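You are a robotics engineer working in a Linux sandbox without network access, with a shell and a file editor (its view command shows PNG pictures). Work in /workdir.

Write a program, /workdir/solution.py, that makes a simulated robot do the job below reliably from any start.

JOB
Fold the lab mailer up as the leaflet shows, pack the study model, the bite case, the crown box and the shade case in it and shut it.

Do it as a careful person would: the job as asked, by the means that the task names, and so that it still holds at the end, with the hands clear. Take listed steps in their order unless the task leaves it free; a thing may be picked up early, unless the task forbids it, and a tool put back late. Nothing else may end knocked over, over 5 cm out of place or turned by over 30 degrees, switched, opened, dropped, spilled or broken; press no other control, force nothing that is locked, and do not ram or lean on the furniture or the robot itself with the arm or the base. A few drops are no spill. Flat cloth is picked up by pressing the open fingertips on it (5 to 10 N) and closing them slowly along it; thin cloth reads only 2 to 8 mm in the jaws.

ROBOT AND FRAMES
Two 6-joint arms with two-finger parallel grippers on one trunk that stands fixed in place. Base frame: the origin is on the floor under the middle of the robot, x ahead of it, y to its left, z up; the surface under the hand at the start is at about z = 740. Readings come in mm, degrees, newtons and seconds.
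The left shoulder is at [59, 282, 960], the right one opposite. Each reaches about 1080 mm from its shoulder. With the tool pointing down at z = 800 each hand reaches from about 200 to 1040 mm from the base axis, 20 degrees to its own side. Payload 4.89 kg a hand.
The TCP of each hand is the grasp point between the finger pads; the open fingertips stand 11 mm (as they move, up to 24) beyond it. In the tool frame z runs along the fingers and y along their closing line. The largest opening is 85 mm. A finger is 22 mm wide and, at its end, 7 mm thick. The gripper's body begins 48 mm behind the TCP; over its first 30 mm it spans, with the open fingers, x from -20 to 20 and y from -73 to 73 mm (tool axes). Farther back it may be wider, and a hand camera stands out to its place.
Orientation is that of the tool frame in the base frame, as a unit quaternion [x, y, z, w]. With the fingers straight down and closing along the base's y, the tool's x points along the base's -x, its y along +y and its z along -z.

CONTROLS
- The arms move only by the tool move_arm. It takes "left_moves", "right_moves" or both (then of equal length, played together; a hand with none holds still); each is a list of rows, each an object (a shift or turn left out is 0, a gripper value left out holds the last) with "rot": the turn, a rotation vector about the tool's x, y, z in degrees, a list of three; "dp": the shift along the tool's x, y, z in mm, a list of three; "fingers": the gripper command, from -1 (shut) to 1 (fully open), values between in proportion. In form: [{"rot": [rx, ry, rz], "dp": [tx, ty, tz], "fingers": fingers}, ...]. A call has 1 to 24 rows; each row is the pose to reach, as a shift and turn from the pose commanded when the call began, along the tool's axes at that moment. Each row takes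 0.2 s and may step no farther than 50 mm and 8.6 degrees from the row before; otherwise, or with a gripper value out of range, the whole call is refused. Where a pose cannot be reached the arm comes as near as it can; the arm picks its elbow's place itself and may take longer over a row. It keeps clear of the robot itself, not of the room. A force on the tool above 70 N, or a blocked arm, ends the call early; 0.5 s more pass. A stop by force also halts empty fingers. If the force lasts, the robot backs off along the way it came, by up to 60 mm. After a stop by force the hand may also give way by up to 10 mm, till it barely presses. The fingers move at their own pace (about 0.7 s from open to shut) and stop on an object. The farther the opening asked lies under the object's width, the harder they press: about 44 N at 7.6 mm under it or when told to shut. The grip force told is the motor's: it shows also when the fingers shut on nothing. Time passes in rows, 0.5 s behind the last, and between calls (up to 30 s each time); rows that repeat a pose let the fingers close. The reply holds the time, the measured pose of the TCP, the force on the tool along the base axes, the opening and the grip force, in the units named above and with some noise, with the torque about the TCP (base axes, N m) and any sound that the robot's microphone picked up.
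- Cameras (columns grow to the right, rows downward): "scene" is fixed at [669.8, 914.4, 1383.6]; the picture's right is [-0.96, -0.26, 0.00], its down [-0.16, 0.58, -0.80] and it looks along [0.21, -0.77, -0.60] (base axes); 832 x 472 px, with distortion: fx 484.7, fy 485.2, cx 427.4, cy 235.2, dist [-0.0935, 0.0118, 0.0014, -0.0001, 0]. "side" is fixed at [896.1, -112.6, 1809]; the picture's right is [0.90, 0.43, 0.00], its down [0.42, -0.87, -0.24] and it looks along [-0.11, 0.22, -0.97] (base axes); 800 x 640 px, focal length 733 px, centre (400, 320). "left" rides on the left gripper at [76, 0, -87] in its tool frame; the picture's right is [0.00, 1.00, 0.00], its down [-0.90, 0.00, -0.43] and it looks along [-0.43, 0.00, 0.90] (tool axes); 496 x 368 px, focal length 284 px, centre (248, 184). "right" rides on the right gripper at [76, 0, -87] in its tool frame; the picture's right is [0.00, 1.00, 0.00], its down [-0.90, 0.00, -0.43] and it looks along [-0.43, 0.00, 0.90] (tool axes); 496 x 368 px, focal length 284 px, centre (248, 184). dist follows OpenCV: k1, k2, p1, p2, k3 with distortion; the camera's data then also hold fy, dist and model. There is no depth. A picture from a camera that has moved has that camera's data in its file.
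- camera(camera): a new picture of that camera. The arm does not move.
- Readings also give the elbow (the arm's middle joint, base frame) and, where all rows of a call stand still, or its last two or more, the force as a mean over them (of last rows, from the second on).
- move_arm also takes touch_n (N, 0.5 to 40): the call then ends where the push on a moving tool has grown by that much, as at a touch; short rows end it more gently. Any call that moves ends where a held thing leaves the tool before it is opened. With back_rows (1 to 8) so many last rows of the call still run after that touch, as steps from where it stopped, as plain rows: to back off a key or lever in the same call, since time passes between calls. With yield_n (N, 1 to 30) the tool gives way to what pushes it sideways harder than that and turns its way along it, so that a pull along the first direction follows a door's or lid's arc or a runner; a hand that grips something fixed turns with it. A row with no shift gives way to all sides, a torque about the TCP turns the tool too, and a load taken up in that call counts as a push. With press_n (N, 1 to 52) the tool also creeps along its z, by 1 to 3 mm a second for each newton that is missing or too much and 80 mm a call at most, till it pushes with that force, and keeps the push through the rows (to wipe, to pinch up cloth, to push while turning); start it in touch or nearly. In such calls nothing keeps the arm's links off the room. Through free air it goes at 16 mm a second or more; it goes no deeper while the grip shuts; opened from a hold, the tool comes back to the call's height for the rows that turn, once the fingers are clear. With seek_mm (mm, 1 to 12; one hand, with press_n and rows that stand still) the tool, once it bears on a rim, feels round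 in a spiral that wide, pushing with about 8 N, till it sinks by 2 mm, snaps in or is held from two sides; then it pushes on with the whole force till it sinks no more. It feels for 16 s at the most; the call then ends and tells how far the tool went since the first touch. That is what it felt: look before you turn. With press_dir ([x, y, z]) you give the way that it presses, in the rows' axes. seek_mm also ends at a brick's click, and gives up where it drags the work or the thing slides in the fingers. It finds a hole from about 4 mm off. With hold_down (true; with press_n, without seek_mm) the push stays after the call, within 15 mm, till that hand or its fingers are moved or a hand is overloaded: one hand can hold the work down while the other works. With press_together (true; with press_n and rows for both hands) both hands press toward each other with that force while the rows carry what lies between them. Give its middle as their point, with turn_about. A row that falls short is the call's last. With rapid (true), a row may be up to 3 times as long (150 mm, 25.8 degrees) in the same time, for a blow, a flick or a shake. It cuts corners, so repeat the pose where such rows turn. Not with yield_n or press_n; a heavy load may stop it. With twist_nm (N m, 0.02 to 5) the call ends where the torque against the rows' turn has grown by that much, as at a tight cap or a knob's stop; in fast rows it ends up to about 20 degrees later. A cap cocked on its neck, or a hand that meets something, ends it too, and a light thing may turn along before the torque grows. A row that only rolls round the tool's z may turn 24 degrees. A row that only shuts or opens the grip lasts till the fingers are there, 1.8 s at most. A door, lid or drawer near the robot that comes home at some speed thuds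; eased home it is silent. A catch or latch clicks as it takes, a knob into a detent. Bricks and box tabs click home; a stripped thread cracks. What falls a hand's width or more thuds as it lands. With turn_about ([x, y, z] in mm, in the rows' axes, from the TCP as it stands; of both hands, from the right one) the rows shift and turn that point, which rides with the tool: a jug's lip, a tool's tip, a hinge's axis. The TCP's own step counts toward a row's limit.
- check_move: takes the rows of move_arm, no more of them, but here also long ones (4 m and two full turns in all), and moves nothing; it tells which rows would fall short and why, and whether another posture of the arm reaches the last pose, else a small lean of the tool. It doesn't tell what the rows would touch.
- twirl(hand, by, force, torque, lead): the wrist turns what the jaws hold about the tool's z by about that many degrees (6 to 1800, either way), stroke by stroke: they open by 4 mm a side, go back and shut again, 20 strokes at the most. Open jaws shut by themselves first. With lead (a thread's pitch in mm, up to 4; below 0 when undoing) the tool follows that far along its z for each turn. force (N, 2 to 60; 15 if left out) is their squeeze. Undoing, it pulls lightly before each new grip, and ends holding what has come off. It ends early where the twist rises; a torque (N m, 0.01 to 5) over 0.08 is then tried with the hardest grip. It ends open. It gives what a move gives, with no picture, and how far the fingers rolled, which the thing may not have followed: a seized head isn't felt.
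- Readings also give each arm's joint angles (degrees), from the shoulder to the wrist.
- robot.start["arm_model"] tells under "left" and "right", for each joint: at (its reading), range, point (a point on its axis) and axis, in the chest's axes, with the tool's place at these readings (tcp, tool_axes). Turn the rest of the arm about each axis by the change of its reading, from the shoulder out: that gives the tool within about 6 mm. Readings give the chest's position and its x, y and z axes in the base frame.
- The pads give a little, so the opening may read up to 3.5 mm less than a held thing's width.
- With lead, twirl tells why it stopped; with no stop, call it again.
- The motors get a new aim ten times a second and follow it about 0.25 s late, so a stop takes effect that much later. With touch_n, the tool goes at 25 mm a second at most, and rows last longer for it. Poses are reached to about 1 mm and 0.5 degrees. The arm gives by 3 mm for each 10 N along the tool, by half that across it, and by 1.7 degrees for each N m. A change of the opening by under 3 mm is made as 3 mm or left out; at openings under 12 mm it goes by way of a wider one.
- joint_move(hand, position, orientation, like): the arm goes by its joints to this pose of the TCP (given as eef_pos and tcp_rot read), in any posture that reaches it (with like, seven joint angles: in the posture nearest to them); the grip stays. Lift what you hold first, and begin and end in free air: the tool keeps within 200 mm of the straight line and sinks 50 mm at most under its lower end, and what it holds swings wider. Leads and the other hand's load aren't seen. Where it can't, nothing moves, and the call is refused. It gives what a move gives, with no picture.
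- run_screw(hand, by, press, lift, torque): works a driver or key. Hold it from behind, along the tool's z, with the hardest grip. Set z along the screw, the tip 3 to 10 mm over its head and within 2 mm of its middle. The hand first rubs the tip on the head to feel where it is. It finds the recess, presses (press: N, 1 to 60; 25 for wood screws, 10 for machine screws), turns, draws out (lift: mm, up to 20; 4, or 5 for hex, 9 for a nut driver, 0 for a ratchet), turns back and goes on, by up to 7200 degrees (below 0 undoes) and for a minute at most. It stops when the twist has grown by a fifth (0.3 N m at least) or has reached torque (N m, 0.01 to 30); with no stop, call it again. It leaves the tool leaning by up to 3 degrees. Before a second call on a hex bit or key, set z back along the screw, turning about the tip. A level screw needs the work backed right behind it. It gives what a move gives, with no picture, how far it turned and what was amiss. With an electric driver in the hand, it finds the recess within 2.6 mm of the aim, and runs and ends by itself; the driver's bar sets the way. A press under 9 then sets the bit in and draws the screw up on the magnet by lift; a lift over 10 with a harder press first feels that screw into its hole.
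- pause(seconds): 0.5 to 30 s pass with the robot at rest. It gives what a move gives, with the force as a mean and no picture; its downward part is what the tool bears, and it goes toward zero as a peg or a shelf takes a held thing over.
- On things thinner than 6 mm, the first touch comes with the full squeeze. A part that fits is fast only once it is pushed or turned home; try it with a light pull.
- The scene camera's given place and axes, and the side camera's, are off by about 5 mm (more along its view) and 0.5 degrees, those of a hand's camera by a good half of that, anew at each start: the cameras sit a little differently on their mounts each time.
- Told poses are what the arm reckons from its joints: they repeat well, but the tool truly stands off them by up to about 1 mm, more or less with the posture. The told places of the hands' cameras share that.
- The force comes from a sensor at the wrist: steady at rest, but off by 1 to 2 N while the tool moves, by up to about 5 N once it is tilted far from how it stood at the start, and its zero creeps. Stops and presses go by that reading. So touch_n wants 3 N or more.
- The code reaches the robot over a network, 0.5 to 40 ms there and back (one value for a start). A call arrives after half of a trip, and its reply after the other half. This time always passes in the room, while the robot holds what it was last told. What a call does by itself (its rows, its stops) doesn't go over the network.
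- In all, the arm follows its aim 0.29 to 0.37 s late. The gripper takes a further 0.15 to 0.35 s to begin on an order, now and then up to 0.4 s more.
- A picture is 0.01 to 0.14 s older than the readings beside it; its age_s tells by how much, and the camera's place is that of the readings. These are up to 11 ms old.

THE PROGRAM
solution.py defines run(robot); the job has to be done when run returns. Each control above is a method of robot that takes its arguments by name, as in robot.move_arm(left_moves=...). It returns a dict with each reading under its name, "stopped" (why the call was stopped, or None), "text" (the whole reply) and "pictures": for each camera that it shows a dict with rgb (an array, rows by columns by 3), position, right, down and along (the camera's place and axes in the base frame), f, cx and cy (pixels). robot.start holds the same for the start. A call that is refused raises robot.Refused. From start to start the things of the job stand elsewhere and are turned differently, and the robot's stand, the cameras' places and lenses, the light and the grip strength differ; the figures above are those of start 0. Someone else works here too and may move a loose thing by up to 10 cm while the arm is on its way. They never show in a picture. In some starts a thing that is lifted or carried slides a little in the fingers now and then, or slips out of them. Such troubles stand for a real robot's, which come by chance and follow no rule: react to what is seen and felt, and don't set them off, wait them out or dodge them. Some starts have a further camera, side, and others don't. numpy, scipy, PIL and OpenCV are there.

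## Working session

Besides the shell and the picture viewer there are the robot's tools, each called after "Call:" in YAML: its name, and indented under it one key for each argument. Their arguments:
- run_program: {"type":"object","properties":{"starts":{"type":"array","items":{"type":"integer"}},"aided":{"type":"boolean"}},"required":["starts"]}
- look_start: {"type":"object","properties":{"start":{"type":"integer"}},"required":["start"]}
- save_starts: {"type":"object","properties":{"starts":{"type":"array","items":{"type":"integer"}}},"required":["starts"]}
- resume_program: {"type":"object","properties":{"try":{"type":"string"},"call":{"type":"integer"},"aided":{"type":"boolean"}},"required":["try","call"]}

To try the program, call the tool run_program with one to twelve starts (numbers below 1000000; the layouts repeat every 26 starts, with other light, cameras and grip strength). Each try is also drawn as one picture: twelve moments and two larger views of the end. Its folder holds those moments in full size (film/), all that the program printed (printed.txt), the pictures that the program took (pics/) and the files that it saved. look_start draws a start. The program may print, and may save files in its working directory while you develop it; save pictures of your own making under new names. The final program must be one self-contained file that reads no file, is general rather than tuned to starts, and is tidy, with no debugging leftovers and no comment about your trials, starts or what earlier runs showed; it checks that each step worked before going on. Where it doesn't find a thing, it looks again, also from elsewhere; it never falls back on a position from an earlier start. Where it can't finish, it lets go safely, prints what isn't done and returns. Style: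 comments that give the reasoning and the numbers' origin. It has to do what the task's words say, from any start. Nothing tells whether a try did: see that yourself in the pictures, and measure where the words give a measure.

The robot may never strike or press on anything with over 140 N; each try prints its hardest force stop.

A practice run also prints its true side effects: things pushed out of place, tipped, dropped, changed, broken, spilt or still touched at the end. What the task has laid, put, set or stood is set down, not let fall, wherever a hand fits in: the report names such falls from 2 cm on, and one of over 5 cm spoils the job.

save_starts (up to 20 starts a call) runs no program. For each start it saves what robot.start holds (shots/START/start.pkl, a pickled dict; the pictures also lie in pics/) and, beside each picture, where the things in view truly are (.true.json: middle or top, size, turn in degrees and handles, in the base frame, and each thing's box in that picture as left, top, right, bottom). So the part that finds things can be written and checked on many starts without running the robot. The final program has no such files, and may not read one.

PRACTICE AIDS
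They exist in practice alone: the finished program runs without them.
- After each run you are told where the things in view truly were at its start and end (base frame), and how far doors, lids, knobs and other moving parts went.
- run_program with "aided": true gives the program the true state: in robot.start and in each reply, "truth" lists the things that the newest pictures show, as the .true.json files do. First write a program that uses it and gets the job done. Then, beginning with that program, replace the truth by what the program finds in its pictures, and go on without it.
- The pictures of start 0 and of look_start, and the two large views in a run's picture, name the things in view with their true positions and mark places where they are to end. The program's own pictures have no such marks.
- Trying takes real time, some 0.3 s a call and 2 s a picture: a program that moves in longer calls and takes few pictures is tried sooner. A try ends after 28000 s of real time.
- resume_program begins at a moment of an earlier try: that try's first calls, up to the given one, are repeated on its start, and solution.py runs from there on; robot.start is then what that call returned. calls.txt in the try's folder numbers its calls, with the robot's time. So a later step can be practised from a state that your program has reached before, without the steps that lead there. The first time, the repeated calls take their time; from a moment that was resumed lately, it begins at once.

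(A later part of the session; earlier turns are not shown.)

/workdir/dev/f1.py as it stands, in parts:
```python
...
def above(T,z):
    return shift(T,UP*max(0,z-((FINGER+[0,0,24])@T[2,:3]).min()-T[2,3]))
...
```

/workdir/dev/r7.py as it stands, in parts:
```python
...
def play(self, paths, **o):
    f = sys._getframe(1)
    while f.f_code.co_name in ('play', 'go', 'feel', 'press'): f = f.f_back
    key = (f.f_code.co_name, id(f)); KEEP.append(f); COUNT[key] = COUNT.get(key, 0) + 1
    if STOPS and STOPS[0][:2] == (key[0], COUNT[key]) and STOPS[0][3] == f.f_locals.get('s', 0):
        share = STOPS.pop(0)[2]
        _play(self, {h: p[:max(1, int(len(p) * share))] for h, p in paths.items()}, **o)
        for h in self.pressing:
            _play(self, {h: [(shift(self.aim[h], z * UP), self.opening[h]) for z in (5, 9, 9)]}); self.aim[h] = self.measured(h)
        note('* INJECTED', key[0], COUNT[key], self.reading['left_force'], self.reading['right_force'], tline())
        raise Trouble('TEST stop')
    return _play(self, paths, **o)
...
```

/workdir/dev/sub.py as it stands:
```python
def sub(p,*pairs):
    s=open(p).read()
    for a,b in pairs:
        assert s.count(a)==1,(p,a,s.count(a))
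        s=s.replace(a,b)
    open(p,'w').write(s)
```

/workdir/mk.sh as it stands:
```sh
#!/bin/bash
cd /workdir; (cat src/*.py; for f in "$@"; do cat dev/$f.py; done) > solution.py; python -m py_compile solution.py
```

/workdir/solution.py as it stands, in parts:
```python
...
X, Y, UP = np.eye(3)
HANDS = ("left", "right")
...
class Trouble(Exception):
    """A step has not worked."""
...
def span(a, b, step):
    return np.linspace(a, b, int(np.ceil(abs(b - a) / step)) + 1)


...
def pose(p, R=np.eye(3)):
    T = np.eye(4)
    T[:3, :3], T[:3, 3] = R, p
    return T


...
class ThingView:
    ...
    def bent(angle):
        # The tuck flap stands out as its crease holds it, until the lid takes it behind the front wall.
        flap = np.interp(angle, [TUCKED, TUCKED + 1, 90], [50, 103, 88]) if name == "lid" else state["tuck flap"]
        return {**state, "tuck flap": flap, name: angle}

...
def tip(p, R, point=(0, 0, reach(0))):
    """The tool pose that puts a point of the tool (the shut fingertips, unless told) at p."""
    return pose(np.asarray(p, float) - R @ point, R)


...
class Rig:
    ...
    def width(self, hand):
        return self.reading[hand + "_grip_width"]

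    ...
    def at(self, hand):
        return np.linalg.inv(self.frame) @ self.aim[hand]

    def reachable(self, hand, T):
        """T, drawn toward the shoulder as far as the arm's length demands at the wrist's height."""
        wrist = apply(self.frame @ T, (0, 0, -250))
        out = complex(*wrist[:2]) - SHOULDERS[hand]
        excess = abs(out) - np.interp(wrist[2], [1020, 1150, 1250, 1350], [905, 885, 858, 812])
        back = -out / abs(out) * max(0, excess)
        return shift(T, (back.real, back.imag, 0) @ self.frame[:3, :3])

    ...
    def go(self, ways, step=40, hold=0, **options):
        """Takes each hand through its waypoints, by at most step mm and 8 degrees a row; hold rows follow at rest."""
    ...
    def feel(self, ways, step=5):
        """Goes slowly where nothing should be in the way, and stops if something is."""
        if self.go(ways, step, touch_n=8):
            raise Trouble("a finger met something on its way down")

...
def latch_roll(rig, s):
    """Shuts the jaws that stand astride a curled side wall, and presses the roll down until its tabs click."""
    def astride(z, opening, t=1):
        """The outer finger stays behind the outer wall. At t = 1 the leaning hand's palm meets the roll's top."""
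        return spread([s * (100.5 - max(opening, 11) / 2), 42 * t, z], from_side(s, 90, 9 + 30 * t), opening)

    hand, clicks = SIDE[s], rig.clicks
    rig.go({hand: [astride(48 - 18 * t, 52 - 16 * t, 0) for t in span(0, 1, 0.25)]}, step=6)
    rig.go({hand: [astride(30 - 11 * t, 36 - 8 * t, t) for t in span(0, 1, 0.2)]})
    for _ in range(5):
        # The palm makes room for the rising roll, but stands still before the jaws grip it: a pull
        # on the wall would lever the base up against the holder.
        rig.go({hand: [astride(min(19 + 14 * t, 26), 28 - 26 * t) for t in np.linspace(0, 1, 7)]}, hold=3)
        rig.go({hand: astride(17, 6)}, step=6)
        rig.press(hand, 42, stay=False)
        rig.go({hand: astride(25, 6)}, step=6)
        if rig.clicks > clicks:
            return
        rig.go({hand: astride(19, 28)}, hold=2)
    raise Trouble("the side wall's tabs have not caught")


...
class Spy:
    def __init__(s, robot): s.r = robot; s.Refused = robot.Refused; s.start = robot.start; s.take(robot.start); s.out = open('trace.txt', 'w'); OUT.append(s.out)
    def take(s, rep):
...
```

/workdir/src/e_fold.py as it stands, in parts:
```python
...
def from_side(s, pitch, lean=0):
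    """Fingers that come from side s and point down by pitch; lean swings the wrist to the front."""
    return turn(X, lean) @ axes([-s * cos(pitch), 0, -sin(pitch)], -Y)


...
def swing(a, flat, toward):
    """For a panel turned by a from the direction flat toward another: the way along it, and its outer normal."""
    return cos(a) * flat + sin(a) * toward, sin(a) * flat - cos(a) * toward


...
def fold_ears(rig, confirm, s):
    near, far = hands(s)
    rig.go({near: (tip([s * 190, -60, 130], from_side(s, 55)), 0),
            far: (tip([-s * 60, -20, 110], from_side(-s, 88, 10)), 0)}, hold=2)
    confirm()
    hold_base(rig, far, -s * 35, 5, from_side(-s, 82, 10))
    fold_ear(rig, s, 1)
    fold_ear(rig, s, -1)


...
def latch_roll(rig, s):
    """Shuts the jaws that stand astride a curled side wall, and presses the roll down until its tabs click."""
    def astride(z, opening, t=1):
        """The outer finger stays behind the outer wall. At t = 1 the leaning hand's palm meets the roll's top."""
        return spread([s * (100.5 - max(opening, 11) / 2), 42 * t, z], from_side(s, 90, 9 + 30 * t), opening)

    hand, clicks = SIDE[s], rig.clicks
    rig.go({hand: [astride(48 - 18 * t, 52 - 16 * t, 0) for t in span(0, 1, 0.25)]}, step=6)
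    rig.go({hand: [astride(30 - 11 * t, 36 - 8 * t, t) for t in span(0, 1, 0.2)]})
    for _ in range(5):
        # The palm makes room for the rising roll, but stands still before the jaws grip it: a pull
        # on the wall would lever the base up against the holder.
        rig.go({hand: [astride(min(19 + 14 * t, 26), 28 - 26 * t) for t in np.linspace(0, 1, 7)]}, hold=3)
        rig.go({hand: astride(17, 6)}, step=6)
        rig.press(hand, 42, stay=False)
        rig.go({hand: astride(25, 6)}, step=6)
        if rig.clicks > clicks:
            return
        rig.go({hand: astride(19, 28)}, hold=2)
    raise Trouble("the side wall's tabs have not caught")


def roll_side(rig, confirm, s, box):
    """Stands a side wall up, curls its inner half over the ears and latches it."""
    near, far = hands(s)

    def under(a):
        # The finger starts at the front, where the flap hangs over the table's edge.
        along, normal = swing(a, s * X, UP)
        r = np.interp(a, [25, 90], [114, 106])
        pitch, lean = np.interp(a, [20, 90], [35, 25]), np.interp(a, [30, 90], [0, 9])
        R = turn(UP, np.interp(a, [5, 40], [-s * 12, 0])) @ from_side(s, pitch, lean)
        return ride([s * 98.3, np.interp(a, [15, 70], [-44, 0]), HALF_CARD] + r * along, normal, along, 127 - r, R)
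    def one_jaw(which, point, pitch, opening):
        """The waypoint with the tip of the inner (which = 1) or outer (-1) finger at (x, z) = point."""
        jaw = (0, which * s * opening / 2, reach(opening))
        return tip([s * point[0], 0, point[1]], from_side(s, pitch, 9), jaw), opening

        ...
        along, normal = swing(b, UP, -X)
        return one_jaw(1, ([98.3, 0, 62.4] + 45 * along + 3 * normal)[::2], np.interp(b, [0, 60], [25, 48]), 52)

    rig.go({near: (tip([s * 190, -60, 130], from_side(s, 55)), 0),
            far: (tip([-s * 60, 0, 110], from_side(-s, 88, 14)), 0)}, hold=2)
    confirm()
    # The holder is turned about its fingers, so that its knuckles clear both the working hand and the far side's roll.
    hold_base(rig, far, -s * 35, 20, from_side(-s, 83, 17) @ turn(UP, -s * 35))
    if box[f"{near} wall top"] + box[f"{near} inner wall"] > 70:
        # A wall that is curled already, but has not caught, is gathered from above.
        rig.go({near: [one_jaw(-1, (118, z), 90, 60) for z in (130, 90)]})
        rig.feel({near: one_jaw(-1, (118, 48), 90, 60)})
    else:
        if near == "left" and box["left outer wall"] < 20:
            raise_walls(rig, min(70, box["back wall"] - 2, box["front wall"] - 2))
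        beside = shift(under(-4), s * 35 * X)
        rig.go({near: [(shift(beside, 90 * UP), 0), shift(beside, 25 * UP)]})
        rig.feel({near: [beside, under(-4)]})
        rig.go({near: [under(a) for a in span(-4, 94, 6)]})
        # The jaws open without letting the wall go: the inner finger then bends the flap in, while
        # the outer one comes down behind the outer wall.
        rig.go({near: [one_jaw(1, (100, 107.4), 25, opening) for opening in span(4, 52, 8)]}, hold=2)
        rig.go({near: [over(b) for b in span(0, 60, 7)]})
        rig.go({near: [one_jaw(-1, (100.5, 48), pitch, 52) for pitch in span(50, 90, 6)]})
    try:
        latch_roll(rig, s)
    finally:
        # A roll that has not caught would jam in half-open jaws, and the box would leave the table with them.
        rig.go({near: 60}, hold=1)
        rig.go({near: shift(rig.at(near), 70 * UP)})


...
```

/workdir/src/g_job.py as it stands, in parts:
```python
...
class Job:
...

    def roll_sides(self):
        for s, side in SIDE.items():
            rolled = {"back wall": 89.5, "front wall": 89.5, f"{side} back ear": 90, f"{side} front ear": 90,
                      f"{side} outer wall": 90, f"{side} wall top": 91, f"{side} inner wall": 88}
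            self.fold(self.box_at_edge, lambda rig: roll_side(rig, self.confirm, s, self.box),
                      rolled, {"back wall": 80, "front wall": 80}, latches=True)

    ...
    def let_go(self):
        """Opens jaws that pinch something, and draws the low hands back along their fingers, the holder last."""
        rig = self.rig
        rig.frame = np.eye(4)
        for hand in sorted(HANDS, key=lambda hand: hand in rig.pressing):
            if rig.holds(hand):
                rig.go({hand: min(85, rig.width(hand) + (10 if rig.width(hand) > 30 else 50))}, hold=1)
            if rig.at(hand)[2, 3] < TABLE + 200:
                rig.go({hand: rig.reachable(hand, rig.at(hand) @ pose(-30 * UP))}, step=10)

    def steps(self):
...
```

```bash
cd /workdir && python - <<'EOF'
import glob, re
from collections import Counter
for f in sorted(glob.glob('runs/04[3-9]*/trace.txt') + glob.glob('runs/05*/trace.txt') + glob.glob('runs/06[0-6]*/trace.txt')):
    src = open(f.replace('trace.txt', 'solution.py')).read().split('\n')
    out = []
    for l in open(f):
        m = re.match(r'\[(\d+)\] t=\d+ roll_side:(\d+)', l)
        if m and '28 - 26 * t' in src[int(m[2]) - 1] and 'touch' not in l:
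            w = re.search(r' w ([\d.]+) ([\d.]+)', l)
            out.append(max(float(w[1]), float(w[2])))
    if out: print(f.split('/')[1][:3] + f.split('/')[1][9:], out, end='; ')
EOF
grep -v '^\*' runs/046*/trace.txt | grep roll_side | sed 's/tcp.*//' | cut -c1-190 | sed -n '8,26p'
```

```text
043109 [9.6]; 043110 [9.3, 9.6]; 043111 [9.5, 9.2]; 043112 [9.8, 9.4]; 043113 [9.5, 9.2]; 043114 [9.5]; 043115 [9.6, 9.2]; 043116 [9.6, 9.2]; 043117 [9.6, 9.2]; 043118 [9.7, 9.2]; 043119 [9.7, 9.4]; 043120 [9.6, 9.3]; 046109 [9.6]; 047121 [9.6, 9.3]; 047122 [9.2, 9.2]; 047123 [9.1, 9.6]; 047124 [9.6, 9.2]; 047125 [9.2, 9.2]; 047126 [9.5, 9.2]; 047127 [9.4, 9.4]; 047128 [9.6, 9.3]; 047129 [9.6, 9.6]; 047130 [9.5, 9.2]; 047131 [9.3, 9.6]; 047132 [9.6, 9.3]; 066183 [9.7, 9.7]; [16] t=483 roll_side:1061  [643. 263. -92.] BW=89 FW=89 LBE=90 LFE=90 LIW=92 LOW=90 LWT=87 RFE=90 RIW=91 ROW=90 RWT=90 | F [-4.   0.7 32.7] [-3.6 -1.5 33.4] w 0.0 9.6 15.7 
[17] t=484 roll_side:1062  [643. 263. -92.] BW=89 FW=89 LBE=90 LFE=90 LIW=92 LOW=90 LWT=87 RFE=90 RIW=90 ROW=90 RWT=90 | F [-4.9  0.4 33.4] [-1.1  7.  16.9] w 0.0 9.6 15.4 
[18] t=487 roll_side:1067  [643. 263. -92.] BW=89 FW=89 LBE=90 LFE=90 LIW=92 LOW=90 LWT=87 RFE=90 RIW=90 ROW=90 RWT=90 | F [-5.5  0.4 34.2] [-1.2  1.6  0.1] w 0.0 60.5 0.1 
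[19] t=488 roll_side:1068  [643. 263. -92.] BW=89 FW=89 LBE=90 LFE=90 LIW=92 LOW=90 LWT=87 RFE=90 RIW=90 ROW=90 RWT=90 | F [-5.6  1.1 34.3] [-0.5  1.6 -0.9] w 0.0 60.5 0.0 
```

```bash
cd /workdir && python - <<'EOF'
import sys; sys.path.insert(0, 'dev')
from sub import sub
sub('src/e_fold.py',
('''        rig.go({hand: astride(17, 6)}, step=6)
''', '''        # Two walls with an ear between them read 9 to 10 mm.
        if rig.width(hand) > 15:
            raise Trouble("the jaws don't shut on the side wall")
        rig.go({hand: astride(17, 6)}, step=6)
'''),
('''def roll_side(rig, confirm, s, box):
    """Stands a side wall up, curls its inner half over the ears and latches it."""
''', '''def roll_side(rig, confirm, s, box, curled):
    """Stands a side wall up, curls its inner half over the ears and latches it. curled collects the sides so bent."""
'''),
('''    rig.go({near: (tip([s * 190, -60, 130], from_side(s, 55)), 0),
            far: (tip([-s * 60, 0, 110]''', '''    def gather(a):
        """The outer finger lifts the outer wall, while the inner one passes over the curled flap's end."""
        along, normal = swing(a, X, UP)
        return one_jaw(-1, ([98.3, 0, 0] + 48 * along + 2.2 * normal)[::2],
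                       np.interp(a, [55, 90], [30, 45]), np.interp(a, [65, 90], [84, 52]))

    rig.go({near: (tip([s * 190, -60, 130], from_side(s, 55)), 0),
            far: (tip([-s * 60, 0, 110]'''),
('''    if box[f"{near} wall top"] + box[f"{near} inner wall"] > 70:
        # A wall that is curled already, but has not caught, is gathered from above.
        rig.go({near: [one_jaw(-1, (118, z), 90, 60) for z in (130, 90)]})
        rig.feel({near: one_jaw(-1, (118, 48), 90, 60)})
''', '''    if s in curled:
        # A wall that is curled but has not caught springs back as far as 45 degrees.
        rig.go({near: [one_jaw(-1, (210, z), 30, 84) for z in (100, 30)]}, hold=2)
        rig.go({near: [gather(a) for a in span(40, 90, 5)]}, step=15)
'''),
('''        rig.go({near: [one_jaw(-1, (100.5, 48), pitch, 52) for pitch in span(50, 90, 6)]})
''', '''        curled.add(s)
    rig.go({near: [one_jaw(-1, (100.5, 48), pitch, 52) for pitch in span(50, 90, 6)]})
'''))
sub('src/g_job.py',
('''    def roll_sides(self):
''', '''    def roll_sides(self):
        curled = set()
'''),
('roll_side(rig, self.confirm, s, self.box),', 'roll_side(rig, self.confirm, s, self.box, curled),'))
EOF
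sed -i 's/for z in (5, 9, 9)\]/for z in (7, 14, 14)]/' dev/r7.py
./mk.sh dbg cl r7; cat >> solution.py <<'EOF'
RUN = '065_start183'; STEPS = ['roll_sides']
KNOWN = {'back wall': 74, 'front wall': 77, **{f'{s} {w} ear': 92 for s in HANDS for w in ('back', 'front')}}
STOPS = [('latch_roll', 2, .6, -1), ('latch_roll', 2, .6, 1)]
EOF
cat > dev/last.sh <<'EOF'
#!/bin/bash
# last.sh: the notes and the roll's lines of the newest run
cd /workdir; d=$(ls -d runs/* | tail -1); echo $d
grep -E '^\*|roll_side|latch_roll' $d/trace.txt | grep -v 'hardest\|confirm\|touch\|left the tool' | sed -E 's/[LR][BF]E=[0-9]+ //g; s/tcp.*//; s/ t=[0-9]+//' | cut -c1-170
EOF
chmod +x dev/last.sh
```

```text
(no output)
```

Call:
resume_program:
  try: "065_start183"
  call: 129
  aided: true

```text
start 183: the program ran to its end; ended at 506 s after 106 calls; force stops 0; side effects: none; picture: runs/075_start183/film.png
truly, at the start (base frame, mm): lab mailer middle [751.0, 136.0, 741.0], turned -122.0 degrees; study model middle [799.0, -198.0, 759.0], turned -90.0 degrees; lab mailer inside top [754.0, 134.0, 743.0], turned -122.0 degrees; bite case middle [798.0, -284.0, 758.0], turned -90.0 degrees; crown box middle [878.0, -196.0, 756.0], turned -90.0 degrees; shade case middle [874.0, -284.0, 755.0], turned -90.0 degrees; lab mailer right front ear middle [614.0, 81.0, 741.0], turned to -0.0 degrees (shut 90.0, open 0.0); lab mailer front wall middle [677.0, 183.0, 741.0], turned to 0.0 degrees (shut 90.0, open 0.0); lab mailer right outer wall middle [682.0, 27.0, 741.0], turned to -0.0 degrees (shut 90.0, open 0.0); lab mailer right wall top middle [664.0, -1.0, 741.0], turned to 0.0 degrees (shut 90.0, open 0.0); lab mailer right inner wall middle [646.0, -29.0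, 741.0], turned to 0.0 degrees (shut 90.0, open 0.0); yellow job tray middle [832.0, -240.0, 745.0], turned -90.0 degrees; lab mailer left front ear middle [742.0, 284.0, 741.0], turned to -0.0 degrees (shut 90.0, open 0.0); lab mailer right back ear middle [759.0, -11.0, 741.0], turned to 0.0 degrees (shut 90.0, open 0.0); lab mailer back wall middle [824.0, 90.0, 741.0], turned to -0.0 degrees (shut 90.0, open 0.0); lab mailer left outer wall middle [820.0, 245.0, 741.0], turned to -0.0 degrees (shut 90.0, open 0.0)
truly, at the end (base frame, mm): lab mailer middle [593.0, 263.0, 741.0], turned -91.0 degrees; study model middle [799.0, -198.0, 759.0], turned -90.0 degrees; lab mailer inside top [597.0, 263.0, 743.0], turned -91.0 degrees; bite case middle [798.0, -284.0, 758.0], turned -90.0 degrees; crown box middle [878.0, -196.0, 756.0], turned -90.0 degrees; shade case middle [874.0, -284.0, 755.0], turned -90.0 degrees; lab mailer right lid wing middle [649.0, 153.0, 858.0], turned to 0.0 degrees (shut 90.0, open 0.0); lab mailer left lid wing middle [652.0, 371.0, 858.0], turned to 0.0 degrees (shut 90.0, open 0.0); lab mailer right wall top middle [592.0, 168.0, 803.0], turned to 85.9 degrees (shut 90.0, open 0.0); lab mailer left wall top middle [594.0, 358.0, 803.0], turned to 88.6 degrees (shut 90.0, open 0.0); lab mailer right front ear middle [560.0, 168.0, 771.0], turned to 89.5 degrees (shut 90.0, open 0.0); lab mailer right outer wall middle [592.0, 164.0, 772.0], turned to 89.6 degrees (shut 90.0, open 0.0); lab mailer right inner wall middle [592.0, 171.0, 773.0], turned to 94.0 degrees (shut 90.0, open 0.0); lab mailer left front ear middle [562.0, 358.0, 771.0], turned to 89.5 degrees (shut 90.0, open 0.0); lab mailer left outer wall middle [594.0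, 361.0, 772.0], turned to 89.5 degrees (shut 90.0, open 0.0); lab mailer right back ear middle [624.0, 167.0, 771.0], turned to 89.5 degrees (shut 90.0, open 0.0)
truly, parts that move: lab mailer right front ear turns from 90 (shut) to 0 (open) degrees: -0 at the start, -0 to 90.4 on the way, 89.5 at the end; lab mailer front wall turns from 90 (shut) to 0 (open) degrees: 0 at the start, 0 to 92.2 on the way, 88.9 at the end; lab mailer right outer wall turns from 90 (shut) to 0 (open) degrees: -0 at the start, -0 to 90.5 on the way, 89.6 at the end; lab mailer right wall top turns from 90 (shut) to 0 (open) degrees: 0 at the start, 0 to 99.2 on the way, 85.9 at the end; lab mailer right inner wall turns from 90 (shut) to 0 (open) degrees: 0 at the start, 0 to 109 on the way, 94 at the end; lab mailer left front ear turns from 90 (shut) to 0 (open) degrees: -0 at the start, -0 to 97.1 on the way, 89.5 at the end; lab mailer right back ear turns from 90 (shut) to 0 (open) degrees: 0 at the start, 0 to 93.5 on the way, 89.5 at the end; lab mailer back wall turns from 90 (shut) to 0 (open) degrees: -0 at the start, -0 to 92.4 on the way, 88.9 at the end
Looking again: TEST stop.
Looking again: TEST stop.
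```

```bash
cd /workdir && dev/last.sh
```

```text
runs/075_start183
* [3] survey x1 q=0.94 [589.3 260.5 -89.9] err [-0.7  0.5  0.1] 
[5] roll_side:1115  [590. 260. -90.] BW=75 FW=77 | F [ 0.8 -1.3 -0.7] [-0.3 -0.2  0.4] w 0.0 0.0 24.3 
[16] roll_side:1128  [591. 261. -90.] BW=84 FW=84 | F [ 2.  -2.1 -1.8] [-3.8 -8.4 34.9] w 0.0 0.0 20.3 
[17] roll_side:1129  [591. 261. -90.] BW=84 FW=84 | F [ 1.2 -2.1 -1.5] [-3.7 -7.9 35.1] w 0.0 0.0 20.4 
[18] roll_side:1130  [591. 261. -90.] BW=84 FW=84 LIW=6 LOW=89 LWT=7 | F [ 2.2 -1.8 -1.6] [-3.5 -7.6 34.7] w 0.0 0.0 20.3 
[19] roll_side:1133  [591. 261. -90.] BW=84 FW=84 LIW=4 LOW=88 LWT=5 | F [ 2. -2. -2.] [-3.5 -7.8 34.9] w 52.4 0.0 20.2 
[20] roll_side:1134  [591. 261. -90.] BW=84 FW=84 LIW=13 LOW=91 LWT=45 | F [ 2.6 -0.1  1. ] [-3.8 -7.6 34.9] w 52.4 0.0 20.1 
[21] roll_side:1136  [591. 261. -90.] BW=84 FW=84 LIW=22 LOW=91 LWT=88 | F [-0.5 -0.3  1.7] [-3.3 -7.1 34.3] w 52.4 0.0 20.1 
[23] latch_roll:1070  [591. 261. -90.] BW=84 FW=84 LIW=50 LOW=89 LWT=91 | F [0.7 0.1 1.4] [-3.1 -5.7 34.9] w 36.8 0.0 19.8 
[24] latch_roll:1071  [591. 261. -90.] BW=85 FW=85 LIW=58 LOW=90 LWT=92 | F [-2.5  0.6  2.2] [-2.7 -5.7 34.4] w 32.3 0.0 19.8 
[25] latch_roll:1071  [591. 261. -90.] BW=85 FW=85 LIW=58 LOW=90 LWT=93 | F [-2.2  0.5  2.5] [2.  1.5 9.7] w 32.3 0.0 24.4 
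* INJECTED latch_roll 2 [-2.2, 0.5, 2.5] [2.0, 1.5, 9.7] [591. 261. -90.] BW=85 FW=85 LIW=58 LOW=90 LWT=93 RFE=90
[26] roll_side:1141  [591. 261. -90.] BW=85 FW=85 LIW=46 LOW=88 LWT=89 | F [-0.1 -1.1  0.8] [ 1.6  1.7 10. ] w 60.1 0.0 23.9 
[27] roll_side:1142  [591. 261. -90.] BW=84 FW=84 LIW=30 LOW=88 LWT=53 | F [-0.1 -0.6 -0.3] [2.5 1.3 9.6] w 60.1 0.0 24.0 
* [34] survey x1 q=0.92 [589.6 260.7 -90. ] err [-1.4 -0.3 -0. ] BW=84/84 FW=83/84
[36] roll_side:1115  [591. 261. -90.] BW=84 FW=84 LIW=30 LOW=51 LWT=53 | F [ 1.1 -1.4 -1.3] [ 0.4 -0.5  0.2] w 0.0 0.0 23.8 
[41] roll_side:1122  [591. 261. -90.] BW=84 FW=84 LIW=30 LOW=51 LWT=53 | F [ 1.8 -2.3 -1.8] [-6.3 -8.8 35.4] w 84.0 0.0 20.1 
[42] roll_side:1123  [591. 261. -90.] BW=84 FW=84 LIW=30 LOW=89 LWT=53 | F [ 1.7 -0.5 -0.2] [-6.  -8.4 35.3] w 51.9 0.0 20.3 
[43] roll_side:1136  [591. 261. -90.] BW=84 FW=84 LIW=38 LOW=90 LWT=74 | F [-1.1  2.7  0.8] [-5.9 -8.  35.3] w 52.4 0.0 19.6 
[45] latch_roll:1070  [591. 261. -90.] BW=84 FW=84 LIW=54 LOW=89 LWT=87 | F [-1.4  0.4  1.2] [-5.9 -8.1 35.1] w 36.8 0.0 19.8 
[46] latch_roll:1071  [592. 261. -91.] BW=85 FW=85 LIW=69 LOW=91 LWT=92 | F [-3.   2.4  5.7] [-4.3 -8.1 34.6] w 26.7 0.0 19.4 
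[47] latch_roll:1075  [592. 261. -91.] BW=84 FW=84 LIW=109 LOW=90 LWT=71 | F [-1.6  1.2 -6. ] [-4.  -7.2 35.2] w 9.7 0.0 20.0 
[48] latch_roll:1079  [592. 261. -91.] BW=84 FW=84 LIW=104 LOW=90 LWT=76 | F [-1.7  0.7 13.5] [-3.3 -6.9 34.1] w 9.7 0.0 20.2 
* [49] latch_roll:1080 ['heard: click, click']
[49] latch_roll:1080  [592. 261. -91.] BW=88 FW=88 LIW=91 LOW=90 LWT=89 | F [-1.  -0.9 32. ] [-2.6 -5.5 33.3] w 9.7 0.0 20.2 
[50] latch_roll:1081  [592. 261. -91.] BW=88 FW=88 LIW=91 LOW=90 LWT=90 | F [0.4 3.5 6.8] [-3.1 -6.4 34. ] w 9.7 0.0 20.4 
[51] roll_side:1141  [592. 261. -91.] BW=88 FW=88 LIW=91 LOW=90 LWT=88 | F [ 1.  -2.1  2.1] [-3.9 -6.8 34.5] w 60.1 0.0 19.9 
[52] roll_side:1142  [592. 261. -91.] BW=88 FW=88 LIW=91 LOW=90 LWT=88 | F [-0.5 -0.9 -0.2] [-3.  -6.5 34.1] w 60.1 0.0 20.3 
* [57] survey x1 q=0.92 [591.2 261.9 -90.8] err [-0.8  0.9  0.2] BW=88/88 FW=87/88
[59] roll_side:1115  [592. 261. -91.] BW=88 FW=88 LIW=91 LOW=90 LWT=88 | F [-0.4 -0.4  0.1] [ 1.2 -0.6  1.3] w 0.0 0.0 23.8 
[64] roll_side:1128  [592. 261. -91.] BW=88 FW=88 LIW=91 LOW=90 LWT=88 | F [-4.6 -3.6 34.9] [ 0.8 -0.1  1.9] w 0.0 0.0 24.0 
[65] roll_side:1129  [592. 262. -91.] BW=88 FW=88 LIW=91 LOW=90 LWT=88 | F [-5.1 -2.9 36.1] [ 1.2 -0.2  1.8] w 0.0 0.0 24.3 
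[66] roll_side:1130  [592. 262. -91.] BW=88 FW=88 LIW=91 LOW=90 LWT=88 RIW=6 RWT=7 | F [-5.  -2.7 36.1] [ 0.5 -1.2  2.3] w 0.0 0.0 24.1 
[67] roll_side:1133  [592. 262. -91.] BW=88 FW=88 LIW=91 LOW=90 LWT=88 RIW=4 ROW=87 RWT=4 | F [-4.9 -2.4 35.9] [ 0.4 -1.   1.8] w 0.0 51.7 0.0 
[68] roll_side:1134  [592. 262. -91.] BW=88 FW=88 LIW=91 LOW=90 LWT=88 RIW=13 ROW=90 RWT=45 | F [-5.1 -2.3 36.2] [ 1.9 -2.5  2.9] w 0.0 51.7 0.4 
[69] roll_side:1136  [593. 262. -91.] BW=88 FW=88 LIW=91 LOW=90 LWT=88 RIW=10 ROW=90 RWT=98 | F [-5.1 -2.7 36.6] [ 0.9 -0.3  1.5] w 0.0 51.9 0.4 
[71] latch_roll:1070  [593. 262. -91.] BW=88 FW=88 LIW=91 LOW=90 LWT=88 RIW=40 ROW=90 RWT=99 | F [-4.6 -2.7 35.9] [0.3 1.4 1.5] w 0.0 36.4 0.8 
[72] latch_roll:1071  [593. 262. -91.] BW=88 FW=88 LIW=91 LOW=90 LWT=88 RIW=50 ROW=90 RWT=99 | F [-2.3 -2.9 36.1] [-2.3  0.4  2.1] w 0.0 32.3 1.9 
[73] latch_roll:1071  [593. 262. -91.] BW=88 FW=88 LIW=91 LOW=90 LWT=88 RIW=50 ROW=90 RWT=99 | F [ 1.4 -3.   4.5] [-2.2 -0.1  2.4] w 0.0 32.3 1.9 
* INJECTED latch_roll 2 [1.4, -3.0, 4.5] [-2.2, -0.1, 2.4] [593. 262. -91.] BW=88 FW=88 LIW=91 LOW=90 LWT=88 RIW=50 ROW=90 RWT=99
[74] roll_side:1141  [593. 262. -91.] BW=88 FW=88 LIW=91 LOW=90 LWT=88 RIW=38 ROW=88 RWT=96 | F [ 1.2 -2.7  4.6] [-0.3  0.6  0.6] w 0.0 60.3 0.3 
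[75] roll_side:1142  [593. 262. -91.] BW=88 FW=88 LIW=91 LOW=90 LWT=88 RIW=24 ROW=88 RWT=57 | F [ 1.2 -1.8  4.6] [0.  0.1 0. ] w 0.0 60.3 0.0 
* [82] survey x1 q=0.87 [592.  262.7 -90.7] err [-1.   0.7  0.3] BW=88/88 FW=87/88
[84] roll_side:1115  [593. 262. -91.] BW=88 FW=88 LIW=91 LOW=90 LWT=88 RIW=24 ROW=51 RWT=57 | F [-0.2 -0.6 -0.5] [ 1.1 -0.7  1.3] w 0.0 0.0 24.3 
[89] roll_side:1122  [593. 262. -91.] BW=88 FW=88 LIW=91 LOW=90 LWT=89 RIW=24 ROW=51 RWT=57 | F [-2.3 -3.1 35.9] [ 1.2 -0.2  2. ] w 0.0 84.0 0.1 
[90] roll_side:1123  [593. 262. -91.] BW=88 FW=88 LIW=91 LOW=90 LWT=89 RIW=24 ROW=89 RWT=57 | F [-2.  -3.1 35.9] [ 0.6 -1.5  2.4] w 0.0 51.9 0.2 
[91] roll_side:1136  [593. 262. -91.] BW=88 FW=88 LIW=91 LOW=90 LWT=89 RIW=31 ROW=90 RWT=80 | F [-1.6 -3.7 36.1] [ 1.9 -2.3  1. ] w 0.0 51.9 1.2 
[93] latch_roll:1070  [593. 262. -91.] BW=88 FW=88 LIW=91 LOW=90 LWT=89 RIW=42 ROW=90 RWT=99 | F [-1.7 -2.6 35.8] [-1.  -0.1  1.3] w 0.0 34.9 1.6 
[94] latch_roll:1071  [594. 262. -90.] BW=88 FW=88 LIW=91 LOW=89 LWT=89 RIW=59 ROW=90 RWT=99 | F [-0.3 -2.8 35.7] [-3.1 -1.9  6.5] w 0.0 27.6 2.0 
[95] latch_roll:1075  [594. 262. -90.] BW=88 FW=88 LIW=91 LOW=89 LWT=89 RIW=109 ROW=90 RWT=71 | F [-0.6 -3.  36. ] [-2.8  0.6 -3.2] w 0.0 9.7 9.7 
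[96] latch_roll:1079  [594. 262. -90.] BW=88 FW=88 LIW=91 LOW=89 LWT=89 RIW=108 ROW=90 RWT=72 | F [ 0.4 -3.  35.4] [-5.  -3.7 12. ] w 0.0 9.7 11.9 
* [97] latch_roll:1080 ['heard: click, click']
[97] latch_roll:1080  [594. 262. -90.] BW=88 FW=88 LIW=91 LOW=89 LWT=89 RIW=95 ROW=90 RWT=85 | F [ 1.1 -2.1 34.4] [-5.5 -7.7 30.6] w 0.0 9.7 11.9 
[98] latch_roll:1081  [594. 262. -90.] BW=88 FW=88 LIW=91 LOW=89 LWT=89 RIW=94 ROW=90 RWT=86 | F [ 0.1 -2.4 35.3] [-3.7 -4.4 11.9] w 0.0 9.7 12.0 
[99] roll_side:1141  [594. 262. -90.] BW=89 FW=88 LIW=91 LOW=89 LWT=89 RIW=94 ROW=90 RWT=86 | F [-0.6 -2.5 35.5] [0.8 0.4 1.4] w 0.0 60.1 0.2 
[100] roll_side:1142  [594. 262. -90.] BW=89 FW=88 LIW=91 LOW=89 LWT=89 RIW=94 ROW=90 RWT=86 | F [-0.6 -2.6 35.6] [-0.4  0.6 -0.1] w 0.0 60.1 0.1 
* [105] survey x1 q=0.85 [591.8 262.9 -90.6] err [-1.2 -0.1  0.4] BW=89/89 FW=89/89
* end [593. 263. -91.] BW=89 FW=89 LIW=91 LOW=90 LWT=89 RIW=94 ROW=90 RWT=86
```

```bash
cd /workdir && ./mk.sh dbg cl r7; cat >> solution.py <<'EOF'
RUN = '065_start183'; STEPS = ['roll_sides']
KNOWN = {'back wall': 74, 'front wall': 77, **{f'{s} {w} ear': 92 for s in HANDS for w in ('back', 'front')}}
STOPS = [('roll_side', 4, .8, -1), ('roll_side', 6, .7, -1), ('latch_roll', 3, 1, -1), ('roll_side', 7, .5, 1), ('latch_roll', 3, .5, 1), ('latch_roll', 3, 1, 1)]
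EOF
```

```text
(no output)
```

Call:
resume_program:
  try: "065_start183"
  call: 129
  aided: true

```text
start 183: the program ran to its end; ended at 680 s after 194 calls; force stops 0; side effects: none; picture: runs/076_start183/film.png
truly, at the start (base frame, mm): lab mailer middle [751.0, 136.0, 741.0], turned -122.0 degrees; study model middle [799.0, -198.0, 759.0], turned -90.0 degrees; lab mailer inside top [754.0, 134.0, 743.0], turned -122.0 degrees; bite case middle [798.0, -284.0, 758.0], turned -90.0 degrees; crown box middle [878.0, -196.0, 756.0], turned -90.0 degrees; shade case middle [874.0, -284.0, 755.0], turned -90.0 degrees; lab mailer right front ear middle [614.0, 81.0, 741.0], turned to -0.0 degrees (shut 90.0, open 0.0); lab mailer front wall middle [677.0, 183.0, 741.0], turned to 0.0 degrees (shut 90.0, open 0.0); lab mailer right outer wall middle [682.0, 27.0, 741.0], turned to -0.0 degrees (shut 90.0, open 0.0); lab mailer right wall top middle [664.0, -1.0, 741.0], turned to 0.0 degrees (shut 90.0, open 0.0); lab mailer right inner wall middle [646.0, -29.0, 741.0], turned to 0.0 degrees (shut 90.0, open 0.0); yellow job tray middle [832.0, -240.0, 745.0], turned -90.0 degrees; lab mailer left front ear middle [742.0, 284.0, 741.0], turned to -0.0 degrees (shut 90.0, open 0.0); lab mailer right back ear middle [759.0, -11.0, 741.0], turned to 0.0 degrees (shut 90.0, open 0.0); lab mailer back wall middle [824.0, 90.0, 741.0], turned to -0.0 degrees (shut 90.0, open 0.0); lab mailer left outer wall middle [820.0, 245.0, 741.0], turned to -0.0 degrees (shut 90.0, open 0.0)
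truly, at the end (base frame, mm): lab mailer middle [589.0, 270.0, 741.0], turned -93.0 degrees; study model middle [799.0, -198.0, 759.0], turned -90.0 degrees; lab mailer inside top [593.0, 269.0, 743.0], turned -93.0 degrees; bite case middle [798.0, -284.0, 758.0], turned -90.0 degrees; crown box middle [878.0, -196.0, 756.0], turned -90.0 degrees; shade case middle [874.0, -284.0, 755.0], turned -90.0 degrees; lab mailer right lid wing middle [641.0, 157.0, 858.0], turned to 0.0 degrees (shut 90.0, open 0.0); lab mailer right wall top middle [584.0, 175.0, 803.0], turned to 86.7 degrees (shut 90.0, open 0.0); lab mailer left lid wing middle [652.0, 376.0, 858.0], turned to 0.0 degrees (shut 90.0, open 0.0); lab mailer left wall top middle [594.0, 365.0, 803.0], turned to 82.3 degrees (shut 90.0, open 0.0); lab mailer right front ear middle [552.0, 176.0, 771.0], turned to 89.5 degrees (shut 90.0, open 0.0); lab mailer right outer wall middle [584.0, 171.0, 772.0], turned to 89.5 degrees (shut 90.0, open 0.0); lab mailer right inner wall middle [585.0, 178.0, 773.0], turned to 92.6 degrees (shut 90.0, open 0.0); lab mailer left front ear middle [562.0, 366.0, 771.0], turned to 89.5 degrees (shut 90.0, open 0.0); lab mailer right back ear middle [616.0, 173.0, 771.0], turned to 89.5 degrees (shut 90.0, open 0.0); lab mailer tuck flap middle [647.0, 267.0, 939.0], turned to 1.1 degrees (shut 90.0, open 0.0)
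truly, parts that move: lab mailer right front ear turns from 90 (shut) to 0 (open) degrees: -0 at the start, -0 to 90.4 on the way, 89.5 at the end; lab mailer front wall turns from 90 (shut) to 0 (open) degrees: 0 at the start, 0 to 92.4 on the way, 89 at the end; lab mailer right outer wall turns from 90 (shut) to 0 (open) degrees: -0 at the start, -0 to 90.4 on the way, 89.5 at the end; lab mailer right wall top turns from 90 (shut) to 0 (open) degrees: 0 at the start, 0 to 98.8 on the way, 86.7 at the end; lab mailer right inner wall turns from 90 (shut) to 0 (open) degrees: 0 at the start, 0 to 109.8 on the way, 92.6 at the end; lab mailer left front ear turns from 90 (shut) to 0 (open) degrees: -0 at the start, -0 to 99.3 on the way, 89.5 at the end; lab mailer right back ear turns from 90 (shut) to 0 (open) degrees: 0 at the start, 0 to 93.5 on the way, 89.5 at the end; lab mailer back wall turns from 90 (shut) to 0 (open) degrees: -0 at the start, -0 to 92.4 on the way, 89 at the end
Looking again: TEST stop.
Looking again: TEST stop.
Looking again: TEST stop.
Looking again: TEST stop.
Looking again: TEST stop.
Looking again: TEST stop.
```

```bash
cd /workdir && dev/last.sh | grep '^\*'
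```

```text
* [3] survey x1 q=0.95 [589.4 260.4 -89.9] err [-0.6  0.4  0.1] 
* INJECTED roll_side 4 [1.8, -1.4, -2.4] [-1.5, -2.4, 10.8] [591. 261. -90.] BW=84 FW=84 LIW=6 LOW=65 LWT=7 RFE=90
* [26] survey x1 q=0.93 [589.8 261.3 -89.9] err [-1.2  0.3  0.1] BW=84/84 FW=83/84
* INJECTED roll_side 6 [0.8, -1.0, 0.8] [1.2, -1.8, 10.6] [591. 261. -90.] BW=84 FW=84 LIW=13 LOW=91 LWT=25 RFE=90
* [45] survey x1 q=0.92 [592.8 225.7 -86.9] err [-1.2 -0.3  0.1] BW=82/82 FW=83/84
* [59] survey x1 q=0.87 [586.4 259.9 -89.8] err [-0.6 -0.1  0.2] 
* INJECTED latch_roll 3 [-1.6, -0.2, -3.9] [0.6, -1.9, 11.2] [589. 261. -91.] BW=83 FW=83 LIW=111 LOW=90 LWT=69 RFE=90
* [84] survey x1 q=0.86 [588.1 260.8 -90.5] err [-0.9 -0.2  0.5] BW=83/83 FW=82/83
* [98] latch_roll:1080 ['heard: click, click']
* [106] survey x1 q=0.91 [589.  261.3 -90.9] err [-1.  -0.7  0.1] BW=88/88 FW=87/88
* INJECTED roll_side 7 [1.9, -1.6, 4.3] [0.3, -1.7, 2.3] [590. 262. -91.] BW=88 FW=88 LIW=97 LOW=90 LWT=82 RIW=11 ROW=90 RWT=73
* [126] survey x1 q=0.83 [589.  268.  -92.1] err [-0.  -0.  -0.1] BW=88/88 FW=87/88
* INJECTED latch_roll 3 [2.1, -2.7, 3.7] [-2.2, 5.3, 1.5] [590. 268. -92.] BW=88 FW=88 LIW=97 LOW=90 LWT=82 RIW=106 ROW=90 RWT=70
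* [149] survey x1 q=0.85 [588.  268.4 -92.5] err [-1.  -0.6  0.5] BW=88/88 FW=88/88
* INJECTED latch_roll 3 [1.4, -2.2, 4.8] [-1.5, 3.2, -0.9] [590. 269. -92.] BW=88 FW=88 LIW=97 LOW=90 LWT=82 RIW=110 ROW=90 RWT=70
* [171] survey x1 q=0.86 [588.2 268.8 -92.5] err [-0.8 -0.2  0.5] BW=88/88 FW=87/88
* [184] latch_roll:1079 ['heard: click, click']
* [193] survey x1 q=0.84 [588.3 269.2 -92.7] err [-0.7 -0.8  0.3] BW=89/89 FW=88/89
* end [589. 270. -93.] BW=89 FW=89 LIW=97 LOW=90 LWT=82 RIW=93 ROW=90 RWT=87
```

```bash
cd /workdir && python - <<'EOF'
import sys; sys.path.insert(0, 'dev')
from sub import sub
sub('src/g_job.py',
('''                rig.go({hand: rig.reachable(hand, rig.at(hand) @ pose(-30 * UP))}, step=10)
''', '''                # Card may stand between open jaws as far as the palm, 65 mm from their tips.
                way = 65 if rig.width(hand) > 10 else 30
                rig.go({hand: rig.reachable(hand, rig.at(hand) @ pose(-way * UP))}, step=10)
'''))
EOF
./mk.sh dbg cl r7; cat >> solution.py <<'EOF'
RUN = '065_start183'; STEPS = ['roll_sides', 'fold_flaps', 'shut']
KNOWN = {'back wall': 74, 'front wall': 77, **{f'{s} {w} ear': 92 for s in HANDS for w in ('back', 'front')}}
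STOPS = [('roll_side', 6, .7, -1), ('roll_side', 7, .5, 1), ('fold_wing', 2, .8, 1), ('tuck_in', 2, .9, 0)]
EOF
```

```text
(no output)
```

Call:
resume_program:
  try: "065_start183"
  call: 129
  aided: true

```text
start 183: the program ran to its end; ended at 780 s after 210 calls; force stops 0; side effects: none; picture: runs/077_start183/film.png
truly, at the start (base frame, mm): lab mailer middle [751.0, 136.0, 741.0], turned -122.0 degrees; study model middle [799.0, -198.0, 759.0], turned -90.0 degrees; lab mailer inside top [754.0, 134.0, 743.0], turned -122.0 degrees; bite case middle [798.0, -284.0, 758.0], turned -90.0 degrees; crown box middle [878.0, -196.0, 756.0], turned -90.0 degrees; shade case middle [874.0, -284.0, 755.0], turned -90.0 degrees; lab mailer right front ear middle [614.0, 81.0, 741.0], turned to -0.0 degrees (shut 90.0, open 0.0); lab mailer front wall middle [677.0, 183.0, 741.0], turned to 0.0 degrees (shut 90.0, open 0.0); lab mailer right outer wall middle [682.0, 27.0, 741.0], turned to -0.0 degrees (shut 90.0, open 0.0); lab mailer right wall top middle [664.0, -1.0, 741.0], turned to 0.0 degrees (shut 90.0, open 0.0); lab mailer right inner wall middle [646.0, -29.0, 741.0], turned to 0.0 degrees (shut 90.0, open 0.0); yellow job tray middle [832.0, -240.0, 745.0], turned -90.0 degrees; lab mailer left front ear middle [742.0, 284.0, 741.0], turned to -0.0 degrees (shut 90.0, open 0.0); lab mailer right back ear middle [759.0, -11.0, 741.0], turned to 0.0 degrees (shut 90.0, open 0.0); lab mailer back wall middle [824.0, 90.0, 741.0], turned to -0.0 degrees (shut 90.0, open 0.0); lab mailer left outer wall middle [820.0, 245.0, 741.0], turned to -0.0 degrees (shut 90.0, open 0.0)
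truly, at the end (base frame, mm): lab mailer middle [670.0, 173.0, 741.0], turned -87.0 degrees; study model middle [799.0, -198.0, 759.0], turned -90.0 degrees; bite case middle [798.0, -284.0, 758.0], turned -90.0 degrees; crown box middle [878.0, -196.0, 756.0], turned -90.0 degrees; shade case middle [874.0, -284.0, 755.0], turned -90.0 degrees; lab mailer left wall top middle [665.0, 268.0, 803.0], turned to 85.7 degrees (shut 90.0, open 0.0); lab mailer right wall top middle [675.0, 78.0, 803.0], turned to 83.9 degrees (shut 90.0, open 0.0); lab mailer right front ear middle [643.0, 77.0, 771.0], turned to 89.5 degrees (shut 90.0, open 0.0); lab mailer left front ear middle [634.0, 267.0, 771.0], turned to 89.5 degrees (shut 90.0, open 0.0); lab mailer left outer wall middle [665.0, 272.0, 772.0], turned to 89.6 degrees (shut 90.0, open 0.0); lab mailer right outer wall middle [675.0, 75.0, 772.0], turned to 89.6 degrees (shut 90.0, open 0.0); lab mailer left inner wall middle [666.0, 264.0, 773.0], turned to 93.6 degrees (shut 90.0, open 0.0); lab mailer left lid wing middle [667.0, 255.0, 778.0], turned to 102.2 degrees (shut 90.0, open 0.0); lab mailer right inner wall middle [675.0, 82.0, 773.0], turned to 95.4 degrees (shut 90.0, open 0.0); lab mailer right lid wing middle [675.0, 91.0, 778.0], turned to 103.2 degrees (shut 90.0, open 0.0); lab mailer left back ear middle [696.0, 270.0, 770.0], turned to 89.5 degrees (shut 90.0, open 0.0)
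truly, parts that move: lab mailer right front ear turns from 90 (shut) to 0 (open) degrees: -0 at the start, -0 to 90.4 on the way, 89.5 at the end; lab mailer front wall turns from 90 (shut) to 0 (open) degrees: 0 at the start, 0 to 92.4 on the way, 89.2 at the end; lab mailer right outer wall turns from 90 (shut) to 0 (open) degrees: -0 at the start, -0 to 90.4 on the way, 89.6 at the end; lab mailer right wall top turns from 90 (shut) to 0 (open) degrees: 0 at the start, 0 to 99.2 on the way, 83.9 at the end; lab mailer right inner wall turns from 90 (shut) to 0 (open) degrees: 0 at the start, 0 to 107.5 on the way, 95.4 at the end; lab mailer left front ear turns from 90 (shut) to 0 (open) degrees: -0 at the start, -0 to 96.1 on the way, 89.5 at the end; lab mailer right back ear turns from 90 (shut) to 0 (open) degrees: 0 at the start, 0 to 93.5 on the way, 89.5 at the end; lab mailer back wall turns from 90 (shut) to 0 (open) degrees: -0 at the start, -0 to 92.4 on the way, 91.2 at the end
Looking again: TEST stop.
Looking again: TEST stop.
Looking again: TEST stop.
Looking again: TEST stop.
```

```bash
cd /workdir && dev/last.sh | grep '^\*'
```

```text
* [3] survey x1 q=0.94 [589.3 260.4 -89.9] err [-0.7  0.4  0.1] 
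* INJECTED roll_side 6 [0.9, -1.0, 1.0] [1.0, -1.3, 10.4] [591. 261. -90.] BW=84 FW=84 LIW=13 LOW=91 LWT=24 RFE=90
* [28] survey x1 q=0.90 [589.7 260.2 -89.8] err [-1.3 -0.8  0.2] BW=84/84 FW=83/84
* [46] latch_roll:1080 ['heard: click, click']
* [54] survey x1 q=0.92 [591.1 261.3 -90.4] err [-0.9  0.3 -0.4] BW=88/88 FW=87/88
* INJECTED roll_side 7 [1.1, -2.5, 4.4] [-0.1, -1.4, 2.2] [592. 261. -90.] BW=88 FW=88 LIW=94 LOW=90 LWT=86 RIW=12 ROW=90 RWT=73
* [74] survey x1 q=0.87 [591.  262.4 -90.5] err [-0.   0.4  0.5] BW=88/88 FW=87/88
* [88] latch_roll:1080 ['heard: click, click']
* [96] survey x1 q=0.84 [590.4 262.1 -90.6] err [-0.6  0.1  0.4] BW=89/89 FW=89/89
* [110] survey x1 q=0.86 [661.1 175.1 -89.8] err [0.1 0.1 0.2] 
* INJECTED fold_wing 2 [-1.2, 1.8, -0.1] [1.8, -2.3, 1.6] [659. 177. -91.] BW=90 FW=90 LIW=94 LOW=90 LWT=86 RIW=96 RLW=94 ROW=90 RWT=84
* [127] survey x2 q=0.85 [652.7 205.8 -94.9] err [-1.3  0.8  0.1] LLW=0/0 RLW=45/46 TF=0/0
* [141] survey x1 q=0.82 [662.  175.  -89.5] err [-0.  -0.   0.5] 
* [164] survey x1 q=0.86 [667.3 171.3 -87.5] err [0.3 0.3 0.5] LLW=105/103 RLW=105/104 TF=52/54
* INJECTED tuck_in 2 [-1.8, 0.5, 2.5] [0.5, 0.5, 1.7] [674. 173. -88.] BW=91 FW=90 LIW=94 LLW=102 LOW=90 LWT=86 lid=54 RIW=95 RLW=103 ROW=90 RWT=84 TF=113
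* [185] survey x2 q=0.81 [670.4 173.9 -87.1] err [ 0.4  0.9 -0.1] lid=32/30 TF=65/66
* [209] survey x1 q=0.88 [668.1 173.3 -87.1] err [-1.9  0.3 -0.1] lid=94/91 TF=88/88
* end [670. 173. -87.] BW=91 FW=89 LIW=94 LLW=102 LOW=90 LWT=86 lid=91 RIW=95 RLW=103 ROW=90 RWT=84 TF=88
```

```bash
cd /workdir && ./mk.sh && awk 'length>120' solution.py; python -m pyflakes solution.py 2>&1 | head; cp solution.py dev/final_078.txt; rm -rf /tmp/src_078; cp -r src /tmp/src_078; wc -l solution.py; grep -n -i 'truth\|TEST\|pickle\|open(' solution.py
```

```text
python3.13: No module named pyflakes
1704 solution.py
```

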